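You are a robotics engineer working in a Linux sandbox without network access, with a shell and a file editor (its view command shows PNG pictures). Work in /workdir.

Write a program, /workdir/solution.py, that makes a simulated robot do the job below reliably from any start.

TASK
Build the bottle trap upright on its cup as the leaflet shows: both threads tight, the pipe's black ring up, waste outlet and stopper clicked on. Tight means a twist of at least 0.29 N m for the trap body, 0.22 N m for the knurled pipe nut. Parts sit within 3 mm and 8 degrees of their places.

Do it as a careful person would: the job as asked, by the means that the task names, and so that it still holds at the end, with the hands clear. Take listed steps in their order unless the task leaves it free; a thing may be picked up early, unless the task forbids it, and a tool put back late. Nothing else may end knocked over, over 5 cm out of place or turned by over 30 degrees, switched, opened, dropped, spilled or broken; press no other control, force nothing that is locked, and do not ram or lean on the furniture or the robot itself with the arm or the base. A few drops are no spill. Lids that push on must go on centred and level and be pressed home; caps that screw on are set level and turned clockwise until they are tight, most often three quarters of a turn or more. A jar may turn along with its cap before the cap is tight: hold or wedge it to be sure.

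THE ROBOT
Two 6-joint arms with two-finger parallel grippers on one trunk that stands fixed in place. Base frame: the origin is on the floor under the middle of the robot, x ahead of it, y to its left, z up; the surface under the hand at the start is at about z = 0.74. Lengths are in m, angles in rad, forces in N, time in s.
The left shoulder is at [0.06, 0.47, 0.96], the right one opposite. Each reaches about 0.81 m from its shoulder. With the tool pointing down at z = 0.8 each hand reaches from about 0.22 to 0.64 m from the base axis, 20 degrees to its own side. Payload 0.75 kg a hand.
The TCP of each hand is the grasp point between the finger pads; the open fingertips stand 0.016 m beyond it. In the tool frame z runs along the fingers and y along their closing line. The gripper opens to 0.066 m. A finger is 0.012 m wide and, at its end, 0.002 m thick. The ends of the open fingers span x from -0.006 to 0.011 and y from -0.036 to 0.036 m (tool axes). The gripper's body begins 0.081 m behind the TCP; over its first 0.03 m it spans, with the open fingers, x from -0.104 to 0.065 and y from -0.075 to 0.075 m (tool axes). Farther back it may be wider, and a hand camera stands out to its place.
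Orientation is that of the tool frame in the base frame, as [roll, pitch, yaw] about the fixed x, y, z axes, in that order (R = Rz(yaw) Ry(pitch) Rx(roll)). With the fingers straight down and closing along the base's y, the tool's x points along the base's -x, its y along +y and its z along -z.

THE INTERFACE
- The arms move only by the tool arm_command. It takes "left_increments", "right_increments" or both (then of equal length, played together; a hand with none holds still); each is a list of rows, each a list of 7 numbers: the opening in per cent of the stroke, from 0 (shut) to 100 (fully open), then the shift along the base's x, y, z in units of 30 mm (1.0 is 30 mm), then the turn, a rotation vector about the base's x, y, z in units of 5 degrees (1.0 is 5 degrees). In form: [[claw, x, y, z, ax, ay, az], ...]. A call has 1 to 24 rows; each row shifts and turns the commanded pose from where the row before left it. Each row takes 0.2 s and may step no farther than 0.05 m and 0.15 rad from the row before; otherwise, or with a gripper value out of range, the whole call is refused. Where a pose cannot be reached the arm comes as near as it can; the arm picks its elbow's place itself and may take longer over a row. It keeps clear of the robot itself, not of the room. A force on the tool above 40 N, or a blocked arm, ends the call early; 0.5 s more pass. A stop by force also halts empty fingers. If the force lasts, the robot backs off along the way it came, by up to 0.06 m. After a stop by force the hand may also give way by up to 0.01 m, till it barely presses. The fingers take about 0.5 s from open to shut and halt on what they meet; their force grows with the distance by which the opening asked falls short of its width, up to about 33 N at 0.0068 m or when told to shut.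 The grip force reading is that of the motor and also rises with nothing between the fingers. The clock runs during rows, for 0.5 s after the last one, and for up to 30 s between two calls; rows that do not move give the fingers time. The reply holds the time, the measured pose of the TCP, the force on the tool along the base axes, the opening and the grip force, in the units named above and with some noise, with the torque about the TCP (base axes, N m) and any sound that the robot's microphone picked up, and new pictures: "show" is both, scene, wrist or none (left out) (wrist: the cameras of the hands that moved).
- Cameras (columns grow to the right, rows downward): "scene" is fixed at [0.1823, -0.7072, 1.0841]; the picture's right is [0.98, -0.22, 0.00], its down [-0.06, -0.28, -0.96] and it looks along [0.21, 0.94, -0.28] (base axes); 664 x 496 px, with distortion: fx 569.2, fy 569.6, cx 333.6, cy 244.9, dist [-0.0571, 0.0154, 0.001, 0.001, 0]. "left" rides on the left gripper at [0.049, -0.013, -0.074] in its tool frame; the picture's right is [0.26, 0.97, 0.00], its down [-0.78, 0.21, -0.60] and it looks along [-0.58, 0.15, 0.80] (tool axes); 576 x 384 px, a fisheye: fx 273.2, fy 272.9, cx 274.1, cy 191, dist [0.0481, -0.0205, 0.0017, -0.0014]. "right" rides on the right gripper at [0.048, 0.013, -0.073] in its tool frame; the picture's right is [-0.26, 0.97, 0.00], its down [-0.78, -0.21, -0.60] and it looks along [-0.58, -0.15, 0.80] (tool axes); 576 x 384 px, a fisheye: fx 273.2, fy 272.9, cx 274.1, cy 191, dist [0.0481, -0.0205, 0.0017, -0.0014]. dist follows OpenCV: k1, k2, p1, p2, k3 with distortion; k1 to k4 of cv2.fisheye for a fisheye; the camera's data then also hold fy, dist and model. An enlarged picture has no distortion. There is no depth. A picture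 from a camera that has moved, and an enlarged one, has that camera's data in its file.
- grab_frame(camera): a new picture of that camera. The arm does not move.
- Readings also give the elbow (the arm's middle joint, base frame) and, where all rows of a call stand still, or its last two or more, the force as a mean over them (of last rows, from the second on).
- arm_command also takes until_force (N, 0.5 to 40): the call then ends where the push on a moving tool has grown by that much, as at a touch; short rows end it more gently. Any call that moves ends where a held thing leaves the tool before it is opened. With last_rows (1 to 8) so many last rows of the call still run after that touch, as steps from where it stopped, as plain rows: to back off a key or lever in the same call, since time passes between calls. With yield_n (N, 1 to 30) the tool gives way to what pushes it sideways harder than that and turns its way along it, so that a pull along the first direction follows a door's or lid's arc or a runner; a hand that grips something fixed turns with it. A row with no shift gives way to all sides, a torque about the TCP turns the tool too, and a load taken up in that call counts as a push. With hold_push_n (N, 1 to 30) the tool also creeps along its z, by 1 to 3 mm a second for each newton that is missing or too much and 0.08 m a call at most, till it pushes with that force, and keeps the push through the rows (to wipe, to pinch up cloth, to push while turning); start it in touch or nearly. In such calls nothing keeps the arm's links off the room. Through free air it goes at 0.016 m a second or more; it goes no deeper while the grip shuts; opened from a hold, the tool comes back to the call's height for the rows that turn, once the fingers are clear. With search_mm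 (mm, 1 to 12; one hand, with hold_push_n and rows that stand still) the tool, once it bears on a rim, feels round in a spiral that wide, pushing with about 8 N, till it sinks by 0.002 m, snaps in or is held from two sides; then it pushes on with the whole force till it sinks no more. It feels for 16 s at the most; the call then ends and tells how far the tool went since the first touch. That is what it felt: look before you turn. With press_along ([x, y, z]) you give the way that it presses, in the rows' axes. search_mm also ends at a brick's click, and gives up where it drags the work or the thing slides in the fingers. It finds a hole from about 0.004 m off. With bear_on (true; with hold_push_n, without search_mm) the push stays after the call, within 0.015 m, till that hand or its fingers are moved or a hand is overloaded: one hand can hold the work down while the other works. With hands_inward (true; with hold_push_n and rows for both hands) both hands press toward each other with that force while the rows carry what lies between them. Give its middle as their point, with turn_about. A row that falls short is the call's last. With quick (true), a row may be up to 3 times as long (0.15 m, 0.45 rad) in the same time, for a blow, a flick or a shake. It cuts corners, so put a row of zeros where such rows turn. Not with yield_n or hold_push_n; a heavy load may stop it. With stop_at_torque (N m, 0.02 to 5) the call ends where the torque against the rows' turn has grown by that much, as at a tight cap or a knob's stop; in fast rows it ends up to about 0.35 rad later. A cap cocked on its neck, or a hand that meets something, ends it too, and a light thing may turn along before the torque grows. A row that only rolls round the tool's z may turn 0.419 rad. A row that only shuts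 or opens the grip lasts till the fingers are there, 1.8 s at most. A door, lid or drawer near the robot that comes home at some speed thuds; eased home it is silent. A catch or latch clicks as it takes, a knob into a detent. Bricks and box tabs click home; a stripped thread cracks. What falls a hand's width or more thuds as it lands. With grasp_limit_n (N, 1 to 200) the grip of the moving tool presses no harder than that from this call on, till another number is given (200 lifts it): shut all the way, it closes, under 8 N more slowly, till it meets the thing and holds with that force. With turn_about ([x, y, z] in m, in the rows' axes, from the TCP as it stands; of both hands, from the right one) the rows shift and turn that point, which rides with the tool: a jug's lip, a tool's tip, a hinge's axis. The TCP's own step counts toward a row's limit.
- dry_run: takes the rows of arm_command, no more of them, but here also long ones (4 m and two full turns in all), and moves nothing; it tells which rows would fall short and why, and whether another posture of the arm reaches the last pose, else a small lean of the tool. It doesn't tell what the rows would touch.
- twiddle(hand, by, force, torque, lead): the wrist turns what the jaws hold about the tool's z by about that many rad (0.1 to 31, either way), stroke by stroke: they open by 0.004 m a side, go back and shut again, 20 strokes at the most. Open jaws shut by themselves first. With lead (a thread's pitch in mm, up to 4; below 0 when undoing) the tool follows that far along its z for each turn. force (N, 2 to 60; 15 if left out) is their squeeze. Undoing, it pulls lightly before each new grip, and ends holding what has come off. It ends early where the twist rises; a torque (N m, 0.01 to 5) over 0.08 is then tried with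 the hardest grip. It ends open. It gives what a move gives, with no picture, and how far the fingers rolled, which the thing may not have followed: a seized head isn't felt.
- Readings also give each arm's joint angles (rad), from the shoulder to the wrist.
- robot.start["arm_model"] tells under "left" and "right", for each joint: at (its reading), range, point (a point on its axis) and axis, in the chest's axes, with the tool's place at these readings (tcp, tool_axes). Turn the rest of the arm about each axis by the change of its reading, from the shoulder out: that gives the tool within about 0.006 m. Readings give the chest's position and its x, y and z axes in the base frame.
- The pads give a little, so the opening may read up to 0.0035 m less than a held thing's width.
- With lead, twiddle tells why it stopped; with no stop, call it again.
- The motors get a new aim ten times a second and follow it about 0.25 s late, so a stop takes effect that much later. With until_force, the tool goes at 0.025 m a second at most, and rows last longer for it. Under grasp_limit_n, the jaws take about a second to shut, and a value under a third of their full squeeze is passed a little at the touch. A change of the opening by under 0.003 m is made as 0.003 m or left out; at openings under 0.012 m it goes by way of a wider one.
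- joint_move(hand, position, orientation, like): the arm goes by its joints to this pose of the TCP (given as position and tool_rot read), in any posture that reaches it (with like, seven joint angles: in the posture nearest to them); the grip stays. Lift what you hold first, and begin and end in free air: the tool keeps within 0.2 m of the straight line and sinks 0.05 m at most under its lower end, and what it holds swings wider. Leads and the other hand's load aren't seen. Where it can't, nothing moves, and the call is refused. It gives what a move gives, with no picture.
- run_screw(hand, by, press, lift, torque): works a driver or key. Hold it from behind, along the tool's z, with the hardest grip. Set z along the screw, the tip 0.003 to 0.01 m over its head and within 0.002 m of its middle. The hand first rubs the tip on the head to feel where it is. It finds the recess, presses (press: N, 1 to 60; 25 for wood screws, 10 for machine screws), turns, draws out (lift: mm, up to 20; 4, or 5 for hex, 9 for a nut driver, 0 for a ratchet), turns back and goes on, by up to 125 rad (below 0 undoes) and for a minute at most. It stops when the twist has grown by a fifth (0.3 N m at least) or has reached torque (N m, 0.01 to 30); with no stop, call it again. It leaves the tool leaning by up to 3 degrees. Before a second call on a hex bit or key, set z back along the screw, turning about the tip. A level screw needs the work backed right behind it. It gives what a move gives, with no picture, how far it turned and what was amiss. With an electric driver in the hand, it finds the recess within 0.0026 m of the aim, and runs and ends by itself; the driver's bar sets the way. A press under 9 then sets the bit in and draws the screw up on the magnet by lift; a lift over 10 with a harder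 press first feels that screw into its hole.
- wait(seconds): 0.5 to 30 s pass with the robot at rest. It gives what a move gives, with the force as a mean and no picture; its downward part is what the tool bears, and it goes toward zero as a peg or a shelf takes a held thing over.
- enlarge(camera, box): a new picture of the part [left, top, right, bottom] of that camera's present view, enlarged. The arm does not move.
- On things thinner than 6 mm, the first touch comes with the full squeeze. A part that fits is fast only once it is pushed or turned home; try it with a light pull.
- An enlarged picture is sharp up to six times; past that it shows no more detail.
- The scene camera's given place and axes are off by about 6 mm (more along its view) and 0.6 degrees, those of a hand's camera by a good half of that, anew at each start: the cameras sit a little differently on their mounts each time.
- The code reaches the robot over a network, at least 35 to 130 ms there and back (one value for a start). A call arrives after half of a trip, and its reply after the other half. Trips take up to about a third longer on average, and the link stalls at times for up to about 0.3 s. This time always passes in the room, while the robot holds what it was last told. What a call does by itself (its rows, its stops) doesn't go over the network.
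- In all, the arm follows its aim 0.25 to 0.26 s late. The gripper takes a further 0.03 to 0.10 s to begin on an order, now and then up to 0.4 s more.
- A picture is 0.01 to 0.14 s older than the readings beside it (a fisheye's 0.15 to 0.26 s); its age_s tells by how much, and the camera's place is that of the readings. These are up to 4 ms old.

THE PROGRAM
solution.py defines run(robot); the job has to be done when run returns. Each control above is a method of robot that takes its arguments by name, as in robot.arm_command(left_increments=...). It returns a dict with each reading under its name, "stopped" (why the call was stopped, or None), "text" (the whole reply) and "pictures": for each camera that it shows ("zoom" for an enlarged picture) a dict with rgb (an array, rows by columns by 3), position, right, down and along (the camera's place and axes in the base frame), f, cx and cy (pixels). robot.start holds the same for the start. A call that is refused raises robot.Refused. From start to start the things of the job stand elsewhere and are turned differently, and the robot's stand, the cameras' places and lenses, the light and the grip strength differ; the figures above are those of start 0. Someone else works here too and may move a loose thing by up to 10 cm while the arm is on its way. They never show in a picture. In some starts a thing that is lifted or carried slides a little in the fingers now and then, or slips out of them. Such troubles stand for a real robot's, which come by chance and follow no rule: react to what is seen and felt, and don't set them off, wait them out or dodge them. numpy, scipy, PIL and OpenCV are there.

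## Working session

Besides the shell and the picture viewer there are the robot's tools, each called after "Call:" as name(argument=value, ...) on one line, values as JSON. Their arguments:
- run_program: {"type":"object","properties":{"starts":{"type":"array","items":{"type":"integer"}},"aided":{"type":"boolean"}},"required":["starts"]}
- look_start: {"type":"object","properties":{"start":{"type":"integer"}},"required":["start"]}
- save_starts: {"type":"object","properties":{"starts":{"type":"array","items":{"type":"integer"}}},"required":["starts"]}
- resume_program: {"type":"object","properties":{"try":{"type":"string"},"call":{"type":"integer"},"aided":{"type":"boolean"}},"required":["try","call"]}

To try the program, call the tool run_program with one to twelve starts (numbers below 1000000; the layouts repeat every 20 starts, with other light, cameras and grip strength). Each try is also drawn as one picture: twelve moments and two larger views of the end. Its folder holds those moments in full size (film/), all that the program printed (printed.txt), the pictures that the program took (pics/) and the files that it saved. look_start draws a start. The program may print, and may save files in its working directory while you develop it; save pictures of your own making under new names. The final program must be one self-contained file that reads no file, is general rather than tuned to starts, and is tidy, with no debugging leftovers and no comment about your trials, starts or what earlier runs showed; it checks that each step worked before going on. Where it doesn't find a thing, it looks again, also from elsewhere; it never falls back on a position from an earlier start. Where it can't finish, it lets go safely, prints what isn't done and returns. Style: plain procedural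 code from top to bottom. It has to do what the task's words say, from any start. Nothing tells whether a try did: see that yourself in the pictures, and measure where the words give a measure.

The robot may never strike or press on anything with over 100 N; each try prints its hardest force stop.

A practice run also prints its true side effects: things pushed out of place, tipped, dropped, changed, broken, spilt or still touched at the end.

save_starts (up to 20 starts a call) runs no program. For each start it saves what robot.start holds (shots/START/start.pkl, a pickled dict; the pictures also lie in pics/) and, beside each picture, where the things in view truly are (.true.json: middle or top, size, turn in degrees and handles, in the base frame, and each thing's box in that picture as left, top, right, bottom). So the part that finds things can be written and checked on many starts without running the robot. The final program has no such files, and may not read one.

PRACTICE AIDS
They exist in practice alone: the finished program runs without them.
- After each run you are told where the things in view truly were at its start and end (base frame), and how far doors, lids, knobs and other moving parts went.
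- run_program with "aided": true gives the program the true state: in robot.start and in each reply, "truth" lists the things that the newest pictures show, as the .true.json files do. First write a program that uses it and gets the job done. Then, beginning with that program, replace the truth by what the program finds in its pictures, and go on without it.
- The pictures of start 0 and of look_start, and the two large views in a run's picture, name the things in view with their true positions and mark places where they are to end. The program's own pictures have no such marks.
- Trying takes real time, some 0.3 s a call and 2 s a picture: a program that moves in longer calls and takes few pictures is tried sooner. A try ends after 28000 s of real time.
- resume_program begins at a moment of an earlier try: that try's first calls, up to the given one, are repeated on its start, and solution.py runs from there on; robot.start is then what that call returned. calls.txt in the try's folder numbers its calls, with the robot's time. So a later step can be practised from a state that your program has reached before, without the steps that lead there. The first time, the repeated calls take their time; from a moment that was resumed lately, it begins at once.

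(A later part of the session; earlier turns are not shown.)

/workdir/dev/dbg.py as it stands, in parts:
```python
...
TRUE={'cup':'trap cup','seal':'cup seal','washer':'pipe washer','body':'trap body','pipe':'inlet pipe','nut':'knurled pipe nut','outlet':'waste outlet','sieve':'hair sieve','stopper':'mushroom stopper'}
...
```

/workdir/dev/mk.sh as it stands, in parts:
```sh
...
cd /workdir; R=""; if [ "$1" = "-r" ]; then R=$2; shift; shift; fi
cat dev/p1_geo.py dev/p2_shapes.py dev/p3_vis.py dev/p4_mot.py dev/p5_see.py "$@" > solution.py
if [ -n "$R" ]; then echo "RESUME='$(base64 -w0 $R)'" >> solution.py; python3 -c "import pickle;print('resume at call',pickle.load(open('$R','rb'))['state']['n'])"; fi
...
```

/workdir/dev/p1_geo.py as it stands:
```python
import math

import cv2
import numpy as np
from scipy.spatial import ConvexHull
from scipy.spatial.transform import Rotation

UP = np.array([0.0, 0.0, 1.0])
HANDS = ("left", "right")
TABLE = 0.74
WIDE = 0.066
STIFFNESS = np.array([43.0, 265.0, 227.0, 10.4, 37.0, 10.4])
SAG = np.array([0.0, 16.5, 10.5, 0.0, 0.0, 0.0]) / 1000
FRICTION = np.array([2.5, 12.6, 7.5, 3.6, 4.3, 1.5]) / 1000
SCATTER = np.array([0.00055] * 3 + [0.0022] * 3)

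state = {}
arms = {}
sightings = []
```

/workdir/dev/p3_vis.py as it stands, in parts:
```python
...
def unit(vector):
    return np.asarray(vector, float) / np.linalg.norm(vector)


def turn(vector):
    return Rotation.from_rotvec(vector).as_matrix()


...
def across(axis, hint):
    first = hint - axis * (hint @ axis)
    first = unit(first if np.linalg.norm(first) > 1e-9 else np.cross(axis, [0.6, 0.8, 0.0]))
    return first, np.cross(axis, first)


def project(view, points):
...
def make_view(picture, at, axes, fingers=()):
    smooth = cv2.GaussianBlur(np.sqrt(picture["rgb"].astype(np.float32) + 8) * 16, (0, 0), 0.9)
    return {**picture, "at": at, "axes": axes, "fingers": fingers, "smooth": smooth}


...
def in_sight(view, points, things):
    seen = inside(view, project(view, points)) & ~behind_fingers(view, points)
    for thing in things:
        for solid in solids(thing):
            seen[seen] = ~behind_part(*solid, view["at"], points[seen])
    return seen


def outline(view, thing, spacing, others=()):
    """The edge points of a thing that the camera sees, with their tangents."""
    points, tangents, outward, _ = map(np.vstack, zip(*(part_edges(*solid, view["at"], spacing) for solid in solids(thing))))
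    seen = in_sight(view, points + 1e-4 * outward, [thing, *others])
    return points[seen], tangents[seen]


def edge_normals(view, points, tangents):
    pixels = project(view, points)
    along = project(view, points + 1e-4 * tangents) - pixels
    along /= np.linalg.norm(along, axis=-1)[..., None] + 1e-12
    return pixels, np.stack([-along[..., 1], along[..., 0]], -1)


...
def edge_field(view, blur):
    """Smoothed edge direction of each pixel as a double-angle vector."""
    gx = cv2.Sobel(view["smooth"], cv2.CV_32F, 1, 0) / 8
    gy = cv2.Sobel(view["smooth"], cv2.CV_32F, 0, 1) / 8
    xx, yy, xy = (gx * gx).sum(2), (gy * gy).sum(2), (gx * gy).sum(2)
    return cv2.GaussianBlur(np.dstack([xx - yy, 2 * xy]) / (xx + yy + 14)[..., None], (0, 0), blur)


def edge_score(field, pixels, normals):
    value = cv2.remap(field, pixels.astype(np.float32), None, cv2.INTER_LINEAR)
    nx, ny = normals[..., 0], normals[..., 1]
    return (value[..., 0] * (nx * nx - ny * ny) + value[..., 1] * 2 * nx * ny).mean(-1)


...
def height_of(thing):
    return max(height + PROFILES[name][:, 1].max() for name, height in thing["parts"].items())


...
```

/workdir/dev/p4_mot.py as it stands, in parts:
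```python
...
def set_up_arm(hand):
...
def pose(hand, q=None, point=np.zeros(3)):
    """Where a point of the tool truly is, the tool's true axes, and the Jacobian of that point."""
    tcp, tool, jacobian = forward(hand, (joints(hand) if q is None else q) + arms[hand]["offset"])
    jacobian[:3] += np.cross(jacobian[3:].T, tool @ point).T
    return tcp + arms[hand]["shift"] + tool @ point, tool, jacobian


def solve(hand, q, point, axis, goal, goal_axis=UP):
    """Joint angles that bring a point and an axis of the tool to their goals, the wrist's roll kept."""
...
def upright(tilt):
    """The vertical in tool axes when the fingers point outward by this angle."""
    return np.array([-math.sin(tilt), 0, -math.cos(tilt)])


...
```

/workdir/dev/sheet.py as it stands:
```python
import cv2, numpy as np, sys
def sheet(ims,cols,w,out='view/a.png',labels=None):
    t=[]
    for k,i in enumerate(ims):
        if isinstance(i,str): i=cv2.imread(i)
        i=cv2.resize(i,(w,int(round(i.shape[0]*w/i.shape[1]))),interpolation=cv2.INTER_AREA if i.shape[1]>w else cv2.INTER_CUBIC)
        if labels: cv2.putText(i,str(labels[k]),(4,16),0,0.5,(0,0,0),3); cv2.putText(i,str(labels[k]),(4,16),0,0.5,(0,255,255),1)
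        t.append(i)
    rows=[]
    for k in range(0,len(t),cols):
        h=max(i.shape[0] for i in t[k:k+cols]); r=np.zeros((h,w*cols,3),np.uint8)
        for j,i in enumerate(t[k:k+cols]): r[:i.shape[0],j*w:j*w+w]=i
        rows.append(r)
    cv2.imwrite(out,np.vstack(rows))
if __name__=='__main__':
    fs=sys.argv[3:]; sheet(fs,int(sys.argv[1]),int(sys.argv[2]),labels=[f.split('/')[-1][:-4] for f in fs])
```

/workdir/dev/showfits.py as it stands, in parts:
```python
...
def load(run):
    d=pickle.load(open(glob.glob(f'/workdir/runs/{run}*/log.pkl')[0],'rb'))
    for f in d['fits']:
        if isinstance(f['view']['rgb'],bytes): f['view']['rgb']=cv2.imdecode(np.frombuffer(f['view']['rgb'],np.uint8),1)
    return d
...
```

View /workdir/view/a.png

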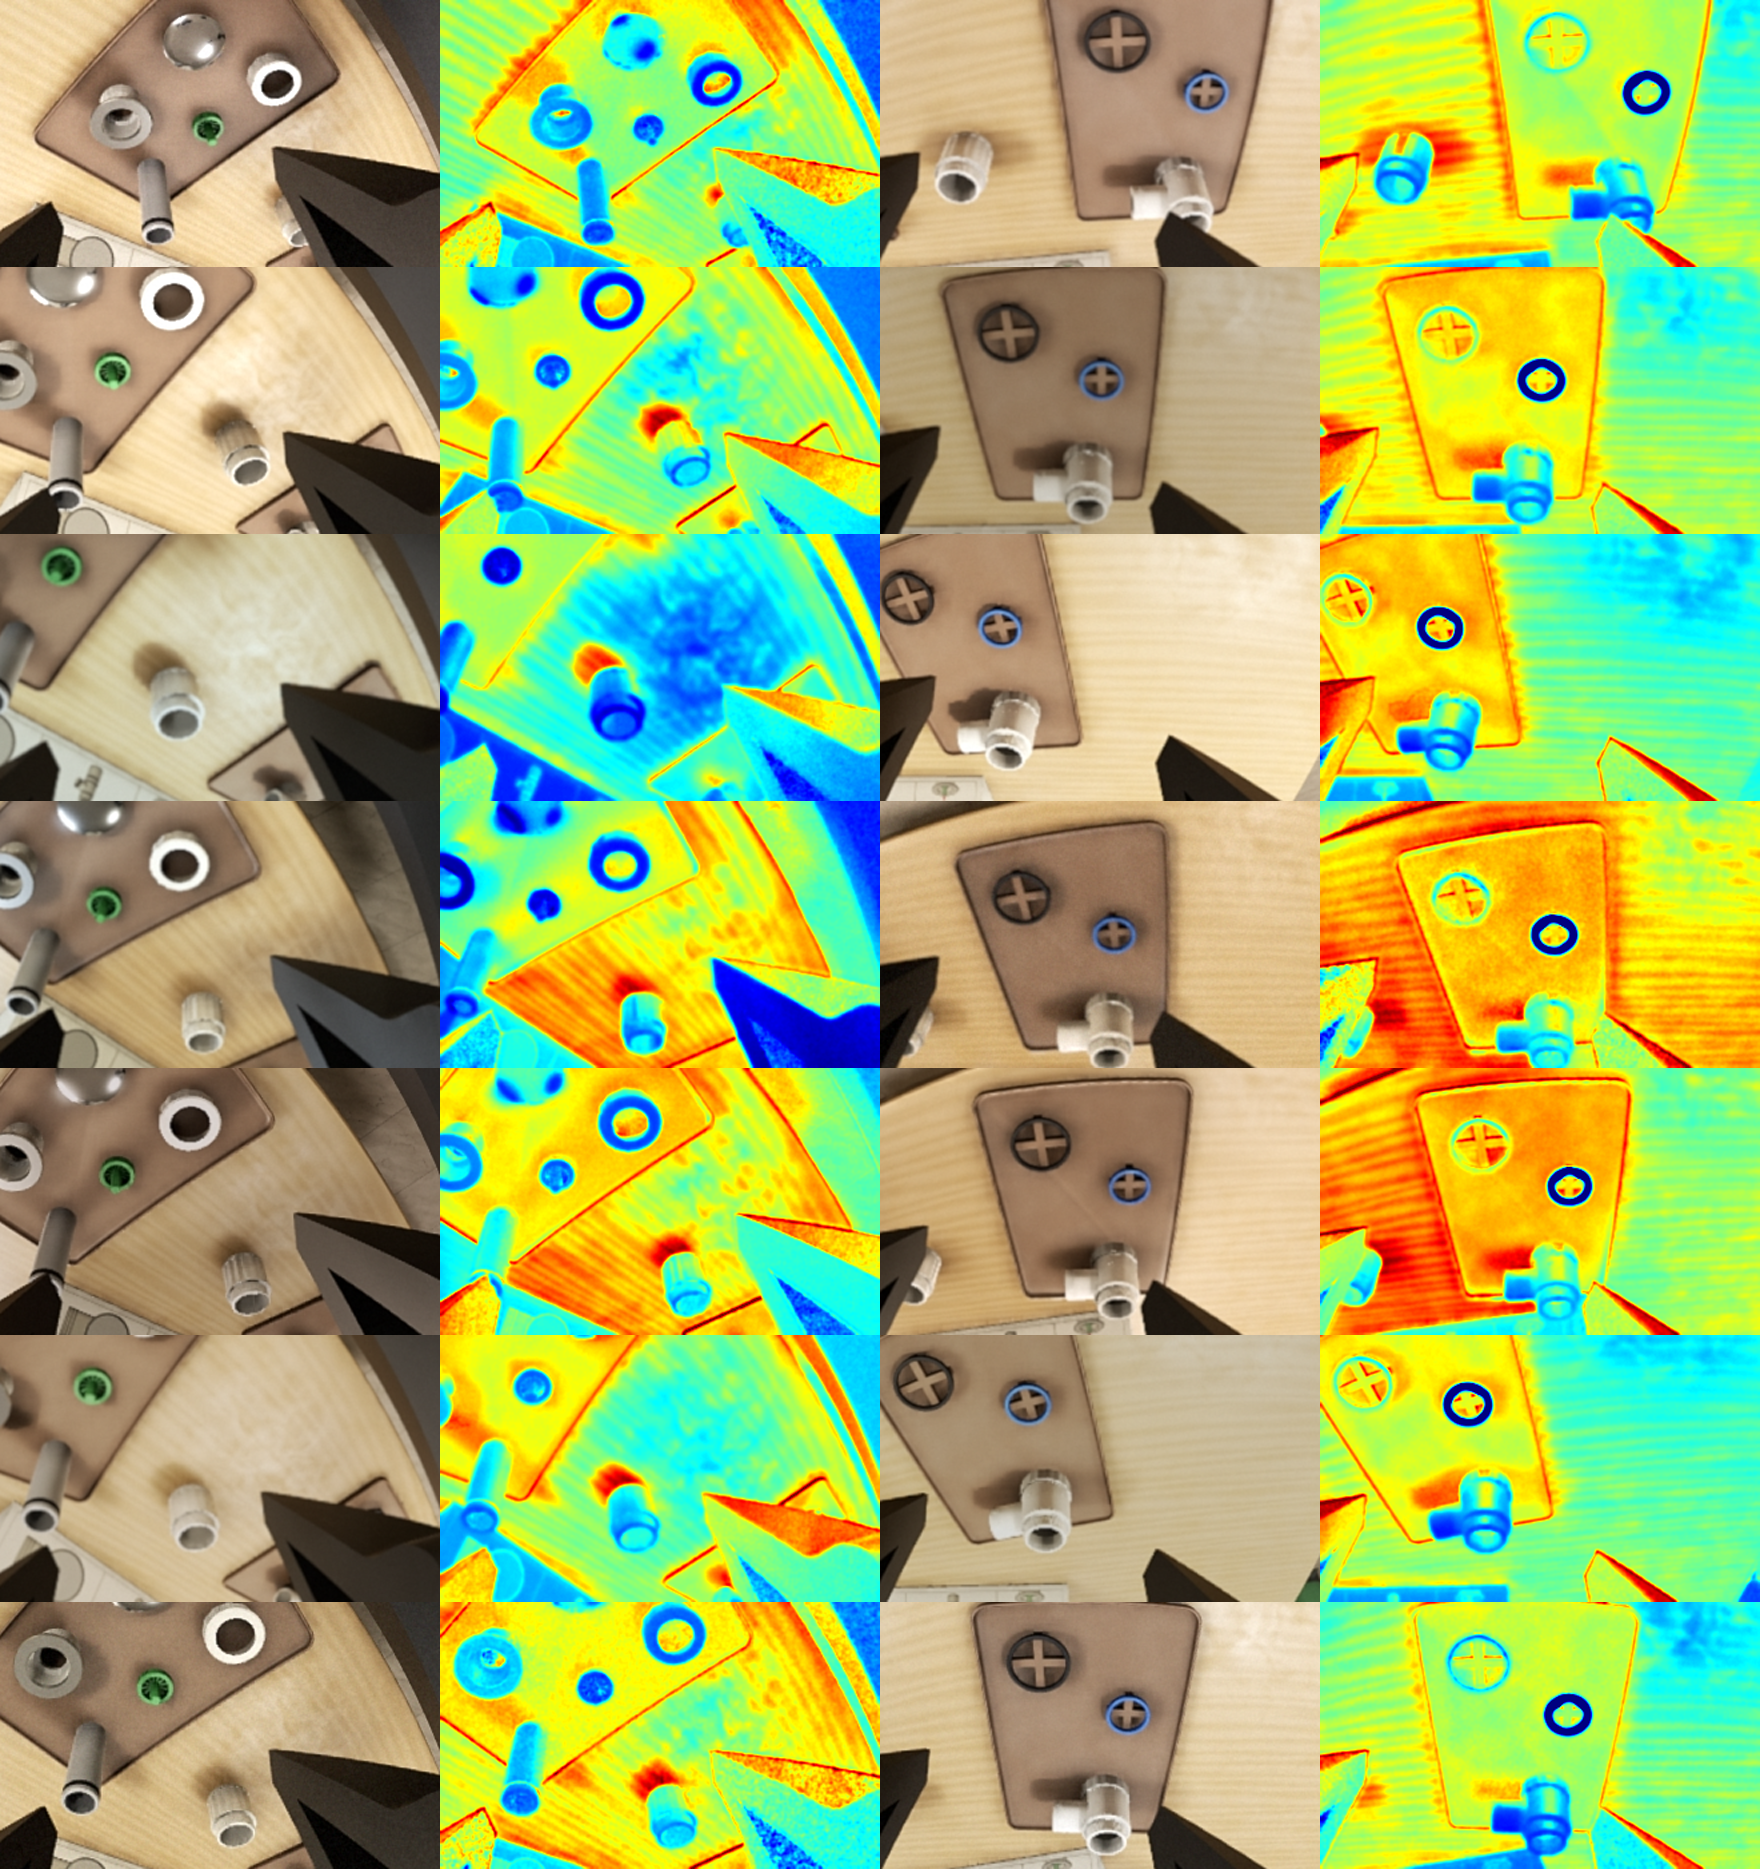

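```bash
cd /workdir; ls shots/0/pics; python3 dev/sheet.py 3 664 shots/{0,1,2,3,7,11}/pics/*scene.png
```

```text
000_left.json
000_left.png
000_left.true.json
000_right.json
000_right.png
000_right.true.json
000_scene.json
000_scene.png
000_scene.true.json
```

View /workdir/view/a.png

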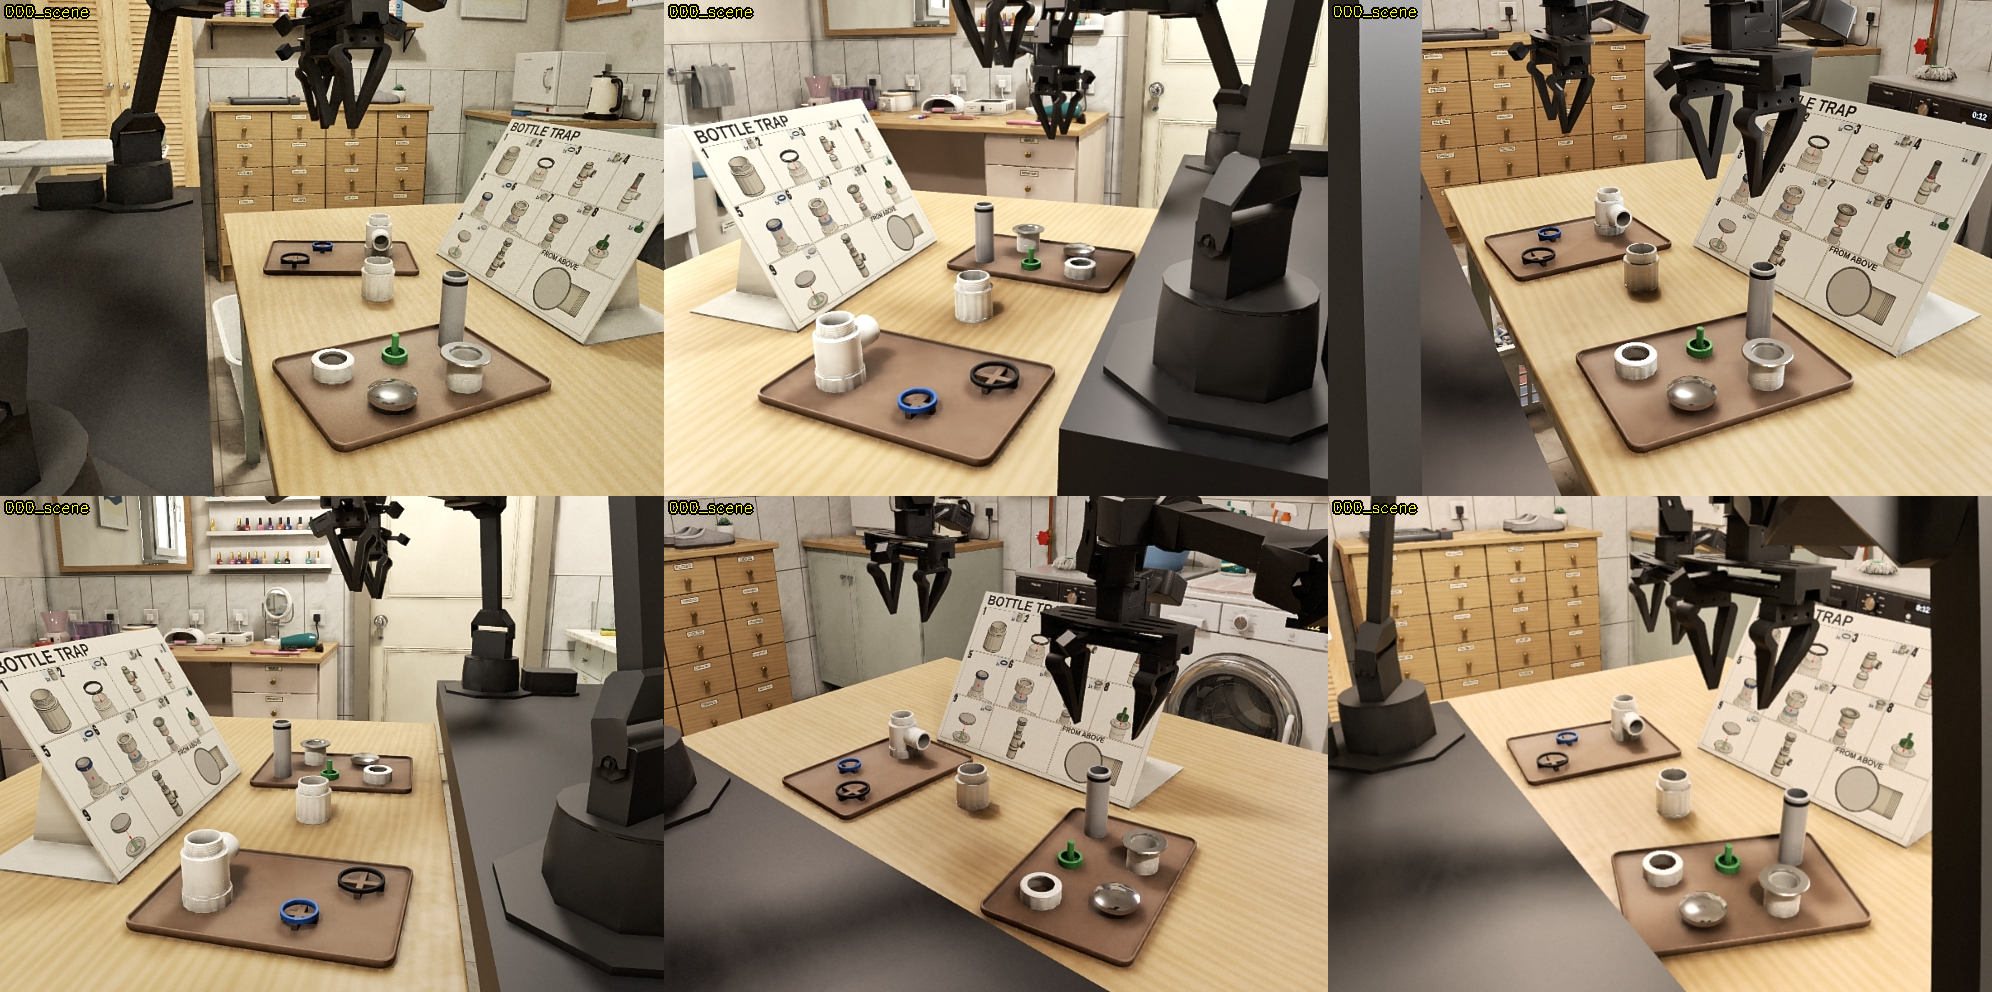

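```bash
cd /workdir; cat > /tmp/t.py <<'EOF'
import json,numpy as np,cv2
def ray(s,uv):
    j=json.load(open(f'/workdir/shots/{s}/pics/000_scene.json')); K=np.array([[j['f'],0,j['cx']],[0,j.get('fy',j['f']),j['cy']],[0,0,1]])
    x,y=cv2.undistortPoints(np.array([[uv]],float),K,np.array(j['dist']))[0,0]
    d=np.array(j['right'])*x+np.array(j['down'])*y+np.array(j['along']); return np.array(j['position']),d
rows=[];rhs=[]
for s,uvs in ((0,[(205,188),(212,495)]),(1,[(396,421),(516,153)]),(3,[(437,186),(505,495)]),(7,[(0,245),(435,495)]),(11,[(130,204),(360,495)]),(2,[(94,262),(165,495)])):
    p=[ray(s,uv) for uv in uvs]; n=np.cross(p[0][1],p[1][1]); n/=np.linalg.norm(n); print(s,p[0][0],n.round(3),[(p[k][0]+p[k][1]*(0.834-p[k][0][2])/p[k][1][2]).round(3) for k in (0,1)])
    for o,d in p:
        m=np.array([d[2],-d[0]]); m/=np.linalg.norm(m); rows.append(m); rhs.append(m@o[[0,2]])
x=np.linalg.lstsq(np.array(rows),np.array(rhs),rcond=None)[0]; print(x,np.array(rows)@x-rhs)
EOF
python3 /tmp/t.py; python3 - <<'EOF'
import pickle,numpy as np
s=pickle.load(open('/workdir/shots/0/start.pkl','rb'))
for k,v in s['arm_model']['left'].items(): print(k,np.round(v,3).tolist())
EOF
```

```text
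0 [ 0.1823 -0.7072  1.0841] [-0.999 -0.     0.045] [array([0.171, 0.642, 0.834]), array([ 0.171, -0.404,  0.834])]
1 [0.0804 0.9834 1.1112] [-0.947 -0.003 -0.322] [array([0.176, 0.568, 0.834]), array([ 0.181, -0.79 ,  0.834])]
3 [0.2414 0.9095 1.0861] [ 0.966  0.001 -0.258] [array([ 0.176, -0.569,  0.834]), array([0.174, 0.587, 0.834])]
7 [-0.1694 -0.3428  1.2235] [-0.743 -0.011 -0.67 ] [array([0.167, 0.655, 0.834]), array([ 0.179, -0.149,  0.834])]
11 [-0.0287 -0.4531  1.2239] [-0.889  0.023 -0.456] [array([0.199, 0.604, 0.834]), array([ 0.179, -0.163,  0.834])]
2 [ 0.0928 -0.6212  1.1733] [-0.994  0.008 -0.11 ] [array([0.137, 0.179, 0.834]), array([ 0.133, -0.263,  0.834])]
[0.16649775 0.84595268] [ 0.00499394  0.00512104  0.00514417  0.0095102   0.01212948  0.01073487
 -0.0076876   0.00123522  0.02197669  0.00535569 -0.03096897 -0.03436012]
at [0.946, 0.481, 0.0, 0.976, 0.0, 1.703, 0.941]
range [[-3.054, 3.054], [-1.815, 1.222], [0.0, 0.0], [0.035, 3.107], [-3.054, 3.054], [-1.833, 2.199], [-3.054, 3.054]]
point [[0.06, 0.47, -0.048], [0.06, 0.47, 0.0], [0.06, 0.47, 0.0], [0.172, 0.315, 0.238], [0.288, 0.154, 0.261], [0.346, 0.073, 0.272], [0.345, 0.075, 0.168]]
axis [[0.0, 0.0, -1.0], [0.811, 0.585, 0.0], [0.0, 0.0, 0.0], [0.811, 0.585, 0.0], [-0.581, 0.806, -0.114], [0.811, 0.585, 0.0], [0.011, -0.015, 1.0]]Traceback (most recent call last):
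  File "<stdin>", line 3, in <module>
    return _wrapfunc(a, 'round', decimals=decimals, out=out)
    return _wrapit(obj, method, *args, **kwds)
    result = getattr(arr, method)(*args, **kwds)
numpy._core._exceptions._UFuncOutputCastingError: Cannot cast ufunc 'multiply' output from dtype('float64') to dtype('bool') with casting rule 'same_kind'
```

```bash
cd /workdir
cat > dev/sim.py <<'EOF'
# offline kinematics: exec after lib.py
import types
for f in ('p4_mot','p5_see'): exec(open(f'/workdir/dev/{f}.py').read())
def sim_start(k):
    s=pickle.load(open(f'/workdir/shots/{k}/start.pkl','rb')); state.update(robot=types.SimpleNamespace(start=s),reading=s,lenses={h:s['pictures'][h] for h in HANDS})
    for h in HANDS: set_up_arm(h)
def layout(k):
    S=pickle.load(open(glob.glob(f'/workdir/runs/02[56]_start{k}/survey.pkl')[0],'rb'))[-1]['truth']; out={}
    for n in TRUE:
        if TRUE[n] not in S: continue
        t=S[TRUE[n]]; y=np.radians(t['yaw']); s=np.array([np.cos(y),np.sin(y),0]); out[n]=dict(parts={n:0.},base=np.array([*t['centre'][:2],t['foot_top_z'][0]])-s*0.0135*(n=='body'),axis=UP,spout=s)
    return out,S
EOF
cat > dev/d3.py <<'EOF'
exec(open('/workdir/dev/lib.py').read()); exec(open('/workdir/dev/sim.py').read())
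sim_start(0); L=[layout(k)[0] for k in range(20)]
print(layout(0)[1]['brown waste tray'],layout(0)[1]['brown trap tray'])
def outward(h,at): return unit(np.r_[(at-arms[h]['points'][0])[:2],0])
ring=np.array([[np.cos(a),np.sin(a),0] for a in np.arange(8)*np.pi/4])
def vis(h,spot,tilt,back,up,names):
    s=np.r_[spot,TABLE]; q=solve(h,np.r_[arms[h]['home'][:5],0],np.zeros(3),upright(tilt),s-outward(h,s)*back+UP*up); at,tool,_=pose(h,q)
    v={**state['lenses'][h],'at':at+tool@arms[h]['eye'],'axes':tool@arms[h]['eye_axes'],'fingers':[(at+sd*tool[:,1]*0.033,tool*[1,sd,1]) for sd in (-1,1)]}
    return np.array([[in_sight(v,np.vstack([l[n]['base']+ring*0.04,l[n]['base']+ring*0.03+UP*height_of(l[n])]),[]).mean()>0.85 for n in names] for l in L])
import itertools
for tilt,back,up in ((0.3,0.11,0.26),(0.15,0.08,0.30),(0.3,0.14,0.32),(0.45,0.2,0.32)):
  for h,names,xs,ys in (('right',('cup','pipe','sieve','nut','outlet','stopper'),np.arange(0.28,0.5,0.04),np.arange(-0.2,0.2,0.05)),('left',('cup','seal','washer','body'),np.arange(0.28,0.5,0.04),np.arange(0.05,0.5,0.05))):
    V={(round(x,2),round(y,2)):vis(h,(x,y),tilt,back,up,names) for x in xs for y in ys}; got=np.zeros((20,len(names)),bool); line=''
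    for _ in range(4):
        k=max(V,key=lambda k:(got|V[k]).sum()); got|=V[k]; line+=f' {float(k[0]),float(k[1])} {got.mean():.2f}'
    print(tilt,back,up,h,line)
EOF
python3 dev/d3.py
```

```text
{'name': 'brown waste tray', 'centre': [0.407, -0.148, 0.745], 'size': [0.19, 0.28, 0.011], 'yaw': -78.0, 'tilt': 0, 'foot_top_z': [0.74, 0.751]} {'name': 'brown trap tray', 'centre': [0.434, 0.303, 0.746], 'size': [0.19, 0.28, 0.013], 'yaw': -103.0, 'tilt': 0, 'foot_top_z': [0.74, 0.753]}
0.3 0.11 0.26 right  (0.28, -0.15) 0.93 (0.28, -0.0) 1.00 (0.28, -0.2) 1.00 (0.28, -0.2) 1.00
0.3 0.11 0.26 left  (0.28, 0.2) 0.89 (0.28, 0.35) 1.00 (0.28, 0.05) 1.00 (0.28, 0.05) 1.00
0.15 0.08 0.3 right  (0.28, -0.15) 0.94 (0.28, -0.0) 1.00 (0.28, -0.2) 1.00 (0.28, -0.2) 1.00
0.15 0.08 0.3 left  (0.28, 0.2) 0.91 (0.28, 0.3) 1.00 (0.28, 0.05) 1.00 (0.28, 0.05) 1.00
0.3 0.14 0.32 right  (0.28, -0.15) 0.97 (0.28, -0.05) 1.00 (0.28, -0.2) 1.00 (0.28, -0.2) 1.00
0.3 0.14 0.32 left  (0.28, 0.2) 0.94 (0.28, 0.3) 1.00 (0.28, 0.05) 1.00 (0.28, 0.05) 1.00
0.45 0.2 0.32 right  (0.28, -0.15) 0.98 (0.28, -0.1) 1.00 (0.28, -0.2) 1.00 (0.28, -0.2) 1.00
0.45 0.2 0.32 left  (0.28, 0.2) 0.99 (0.28, 0.05) 1.00 (0.28, 0.05) 1.00 (0.28, 0.05) 1.00
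```

```bash
cd /workdir; mkdir -p dev/old; cp dev/p*.py dev/dbg.py dev/old/; python3 - <<'EOF'
import re
p='/workdir/dev/'
s=open(p+'p1_geo.py').read()
s=s.replace('''WIDE = 0.066
''','''TRAY_RIM = 0.751
TRUNK_EDGE = np.array([0.176, 0.835])
WIDE = 0.066
TCP = np.zeros(3)
''').replace('''arms = {}
''','''arms = {}
things = {}
''')
open(p+'p1_geo.py','w').write(s)

s=open(p+'p3_vis.py').read()
s=s.replace('''def turn(vector):''','''def heading(angle):
    return np.array([math.cos(angle), math.sin(angle), 0.0])


def turn(vector):''')
s+='''

def candidates(view, thing, spot):
    """The places on a thing's floor, round a spot, where its outline matches the picture best."""
    field = edge_field(view, 1.0)
    fine, coarse = np.arange(-0.019, 0.02, 0.002), np.arange(-0.28, 0.29, 0.04)
    shifts = np.stack(np.meshgrid(fine, fine, [0.0]), -1).reshape(-1, 3)
    cells = np.stack(np.meshgrid(spot[0] + coarse, spot[1] + coarse, thing["base"][2]), -1).reshape(-1, 3)
    cells = cells[(cells[:, 0] > 0.19) & (cells[:, 0] < 0.63)]
    scored = []
    for cell in cells[in_sight(view, cells + UP * height_of(thing) / 2, [])]:
        points, tangents = outline({**view, "fingers": ()}, {**thing, "base": cell}, 0.004)
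        if len(points) >= 15:
            scores = edge_score(field, project(view, points + shifts[:, None]), edge_normals(view, points, tangents)[1])
            scored.append((scores.max(), cell + shifts[scores.argmax()]))
    places = []
    for score, place in sorted(scored, key=lambda pair: -pair[0]):
        if score > 0.28 and all(np.linalg.norm(place - other) > 0.02 for other in places):
            places.append(place)
    return places


def colour_fits(view, thing, others=()):
    """Whether a part has its own colour where the picture shows it."""
    name = next(iter(thing["parts"]))
    if name not in COLOURS:
        return True
    colour, circles = COLOURS[name]
    e1, e2 = across(thing["axis"], view["at"] - thing["base"])
    points = np.array([thing["base"] + (r * (math.cos(angle) * e1 + math.sin(angle) * e2) + z * thing["axis"]) / 1000 for r, z in circles for angle in np.arange(0, 6.28, 0.1)])
    points = points[in_sight(view, points, [thing, *others])]
    if len(points) < 5:
        return False
    columns, rows = project(view, points).round().astype(int).T
    red, green, blue = np.median(view["rgb"][rows, columns], 0)
    return {"black": green < 0.55 * np.percentile(view["rgb"][..., 1], 80), "blue": blue > 1.1 * red, "green": green > 1.08 * max(red, blue)}[colour]


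def find_spout(view, body, others):
    """The angle at which the body's spout points."""
    field = edge_field(view, 0.0012 * view["f"] / np.linalg.norm(body["base"] - view["at"]))
    angles, merits = np.arange(0, 2 * math.pi, 0.06), []
    for angle in angles:
        points, tangents = outline(view, {**body, "spout": heading(angle)}, 0.002, others)
        merits.append((edge_score(field, *edge_normals(view, points, tangents)) - 0.15) * len(points) if len(points) else 0)
    return angles[np.argmax(merits)]


def find_tray(views, near):
    """The middle and the two level axes of the tray whose rim matches these pictures best."""
    grid, share = np.arange(-0.05, 0.051, 0.004), np.linspace(-0.85, 0.85, 12)[:, None]
    middles = np.stack(np.meshgrid(near[0] + grid, near[1] + grid, TRAY_RIM), -1).reshape(-1, 3)
    fields, found = [edge_field(view, 2.0) for view in views], []
    for angle in np.arange(0, math.pi, 0.035):
        axes = np.array([heading(angle), heading(angle + math.pi / 2)])
        halves = axes * TRAY_HALF[:, None]
        points = np.vstack([side * halves[k] + share * halves[1 - k] for k in (0, 1) for side in (-1, 1)])
        tangents = np.repeat(axes[::-1], 2 * len(share), 0)
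        scores = sum(edge_score(field, project(view, middles[:, None] + points), edge_normals(view, middles.mean(0) + points, tangents)[1]) for view, field in zip(views, fields))
        found.append((scores.max(), middles[scores.argmax()], axes))
    return max(found, key=lambda tray: tray[0])[1:]
'''
open(p+'p3_vis.py','w').write(s)

s=open(p+'p2_shapes.py').read()
s+='''TRAY_HALF = np.array([0.14, 0.095])

# The colour of a part on circles of its skin, given as (radius, height) in mm.
COLOURS = {
    "seal": ("black", [(27.1, 2.5), (25.3, 5.1)]),
    "washer": ("blue", [(20.1, 3), (18.4, 6.1)]),
    "pipe": ("black", [(16.1, 92)]),
    "sieve": ("green", [(4.6, 30), (14.3, 11)]),
}
'''
open(p+'p2_shapes.py','w').write(s)
EOF
cat > dev/d4.py <<'EOF'
exec(open('/workdir/dev/lib.py').read()); exec(open('/workdir/dev/sim.py').read())
import time
for k in map(int,sys.argv[1:]):
    SS=pickle.load(open(glob.glob(f'/workdir/runs/02[56]_start{k}/survey.pkl')[0],'rb')); L,T=layout(k); line=f'{k:2d} '; t0=time.time()
    for idx,names,tn in (((1,),('pipe','sieve','nut','outlet','stopper'),'brown waste tray'),((4,),('seal','washer','body'),'brown trap tray')):
        V=[make_view(SS[i]['view'],SS[i]['view']['at'],SS[i]['view']['axes'],SS[i]['view']['fingers']) for i in idx]
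        m,ax=find_tray(V,np.mean([L[n]['base'] for n in names],0)); t=T[tn]
        line+=f" {(m[:2]-t['centre'][:2])*1e3} {(np.degrees(np.arctan2(ax[0,1],ax[0,0]))-t['yaw'])%180-90:.1f} |"
    print(line,f'{time.time()-t0:.1f}s')
EOF
(python3 dev/d4.py 0 1 2 3 4 5 6 7 8 9 > /tmp/a.txt &  python3 dev/d4.py 10 11 12 13 14 15 16 17 18 19 > /tmp/b.txt; wait); cat /tmp/a.txt /tmp/b.txt
```

```text
 0  [-45.6  -7.6] -8.0 | [ -6.32 -22.62] 1.4 | 0.3s
 1  [-15.6 -32.2] 1.5 | [-11.94  -8.85] 1.5 | 0.3s
 2  [-39.4  -7.8] -4.5 | [ -5.39 -11.18] 1.0 | 0.3s
 3  [ 19.6 -20. ] 6.0 | [ 7.39 -8.52] -2.5 | 0.3s
 4  [12.2  4. ] 3.0 | [-1.   10.17] 0.0 | 0.3s
 5  [ 31.8 -39.6] 87.2 | [-8.82  5.5 ] -3.5 | 0.3s
 6  [3.2 8.4] 1.0 | [ -0.92 -34.17] 3.0 | 0.3s
 7  [ -8.6 -15.2] -2.0 | [-11.92 -10.17] -0.5 | 0.3s
 8  [14.6  8.4] 1.0 | [-12.61 -21.18] -2.5 | 0.3s
 9  [-46.8  -4.6] -5.6 | [6.67 5.83] -1.5 | 0.3s
10  [ 3.8 -4.2] 0.5 | [-12.53   3.81] 2.5 | 0.3s
11  [ 2.6 14.6] 1.4 | [-24.45 -16.2 ] -0.5 | 0.3s
12  [-27.   -0.8] 1.5 | [-11.3   11.44] 5.5 | 0.3s
13  [11.  -3.4] 2.0 | [-13.73  16.48] -5.0 | 0.3s
14  [-12.   -8.4] 0.0 | [-34.89  -7.9 ] 0.5 | 0.3s
15  [ 8.4 15.6] 1.5 | [-13.18 -13.84] 4.0 | 0.3s
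16  [-12.8  -8.2] -1.0 | [-40.75  -6.17] 5.0 | 0.3s
17  [ 3.2 -0.2] 4.0 | [ 6.69 -2.51] 0.0 | 0.3s
18  [-7.  8.] -0.5 | [4.7  0.78] -0.5 | 0.3s
19  [-12.2  -0.2] -1.5 | [-3.3  12.78] -2.6 | 0.3s
```

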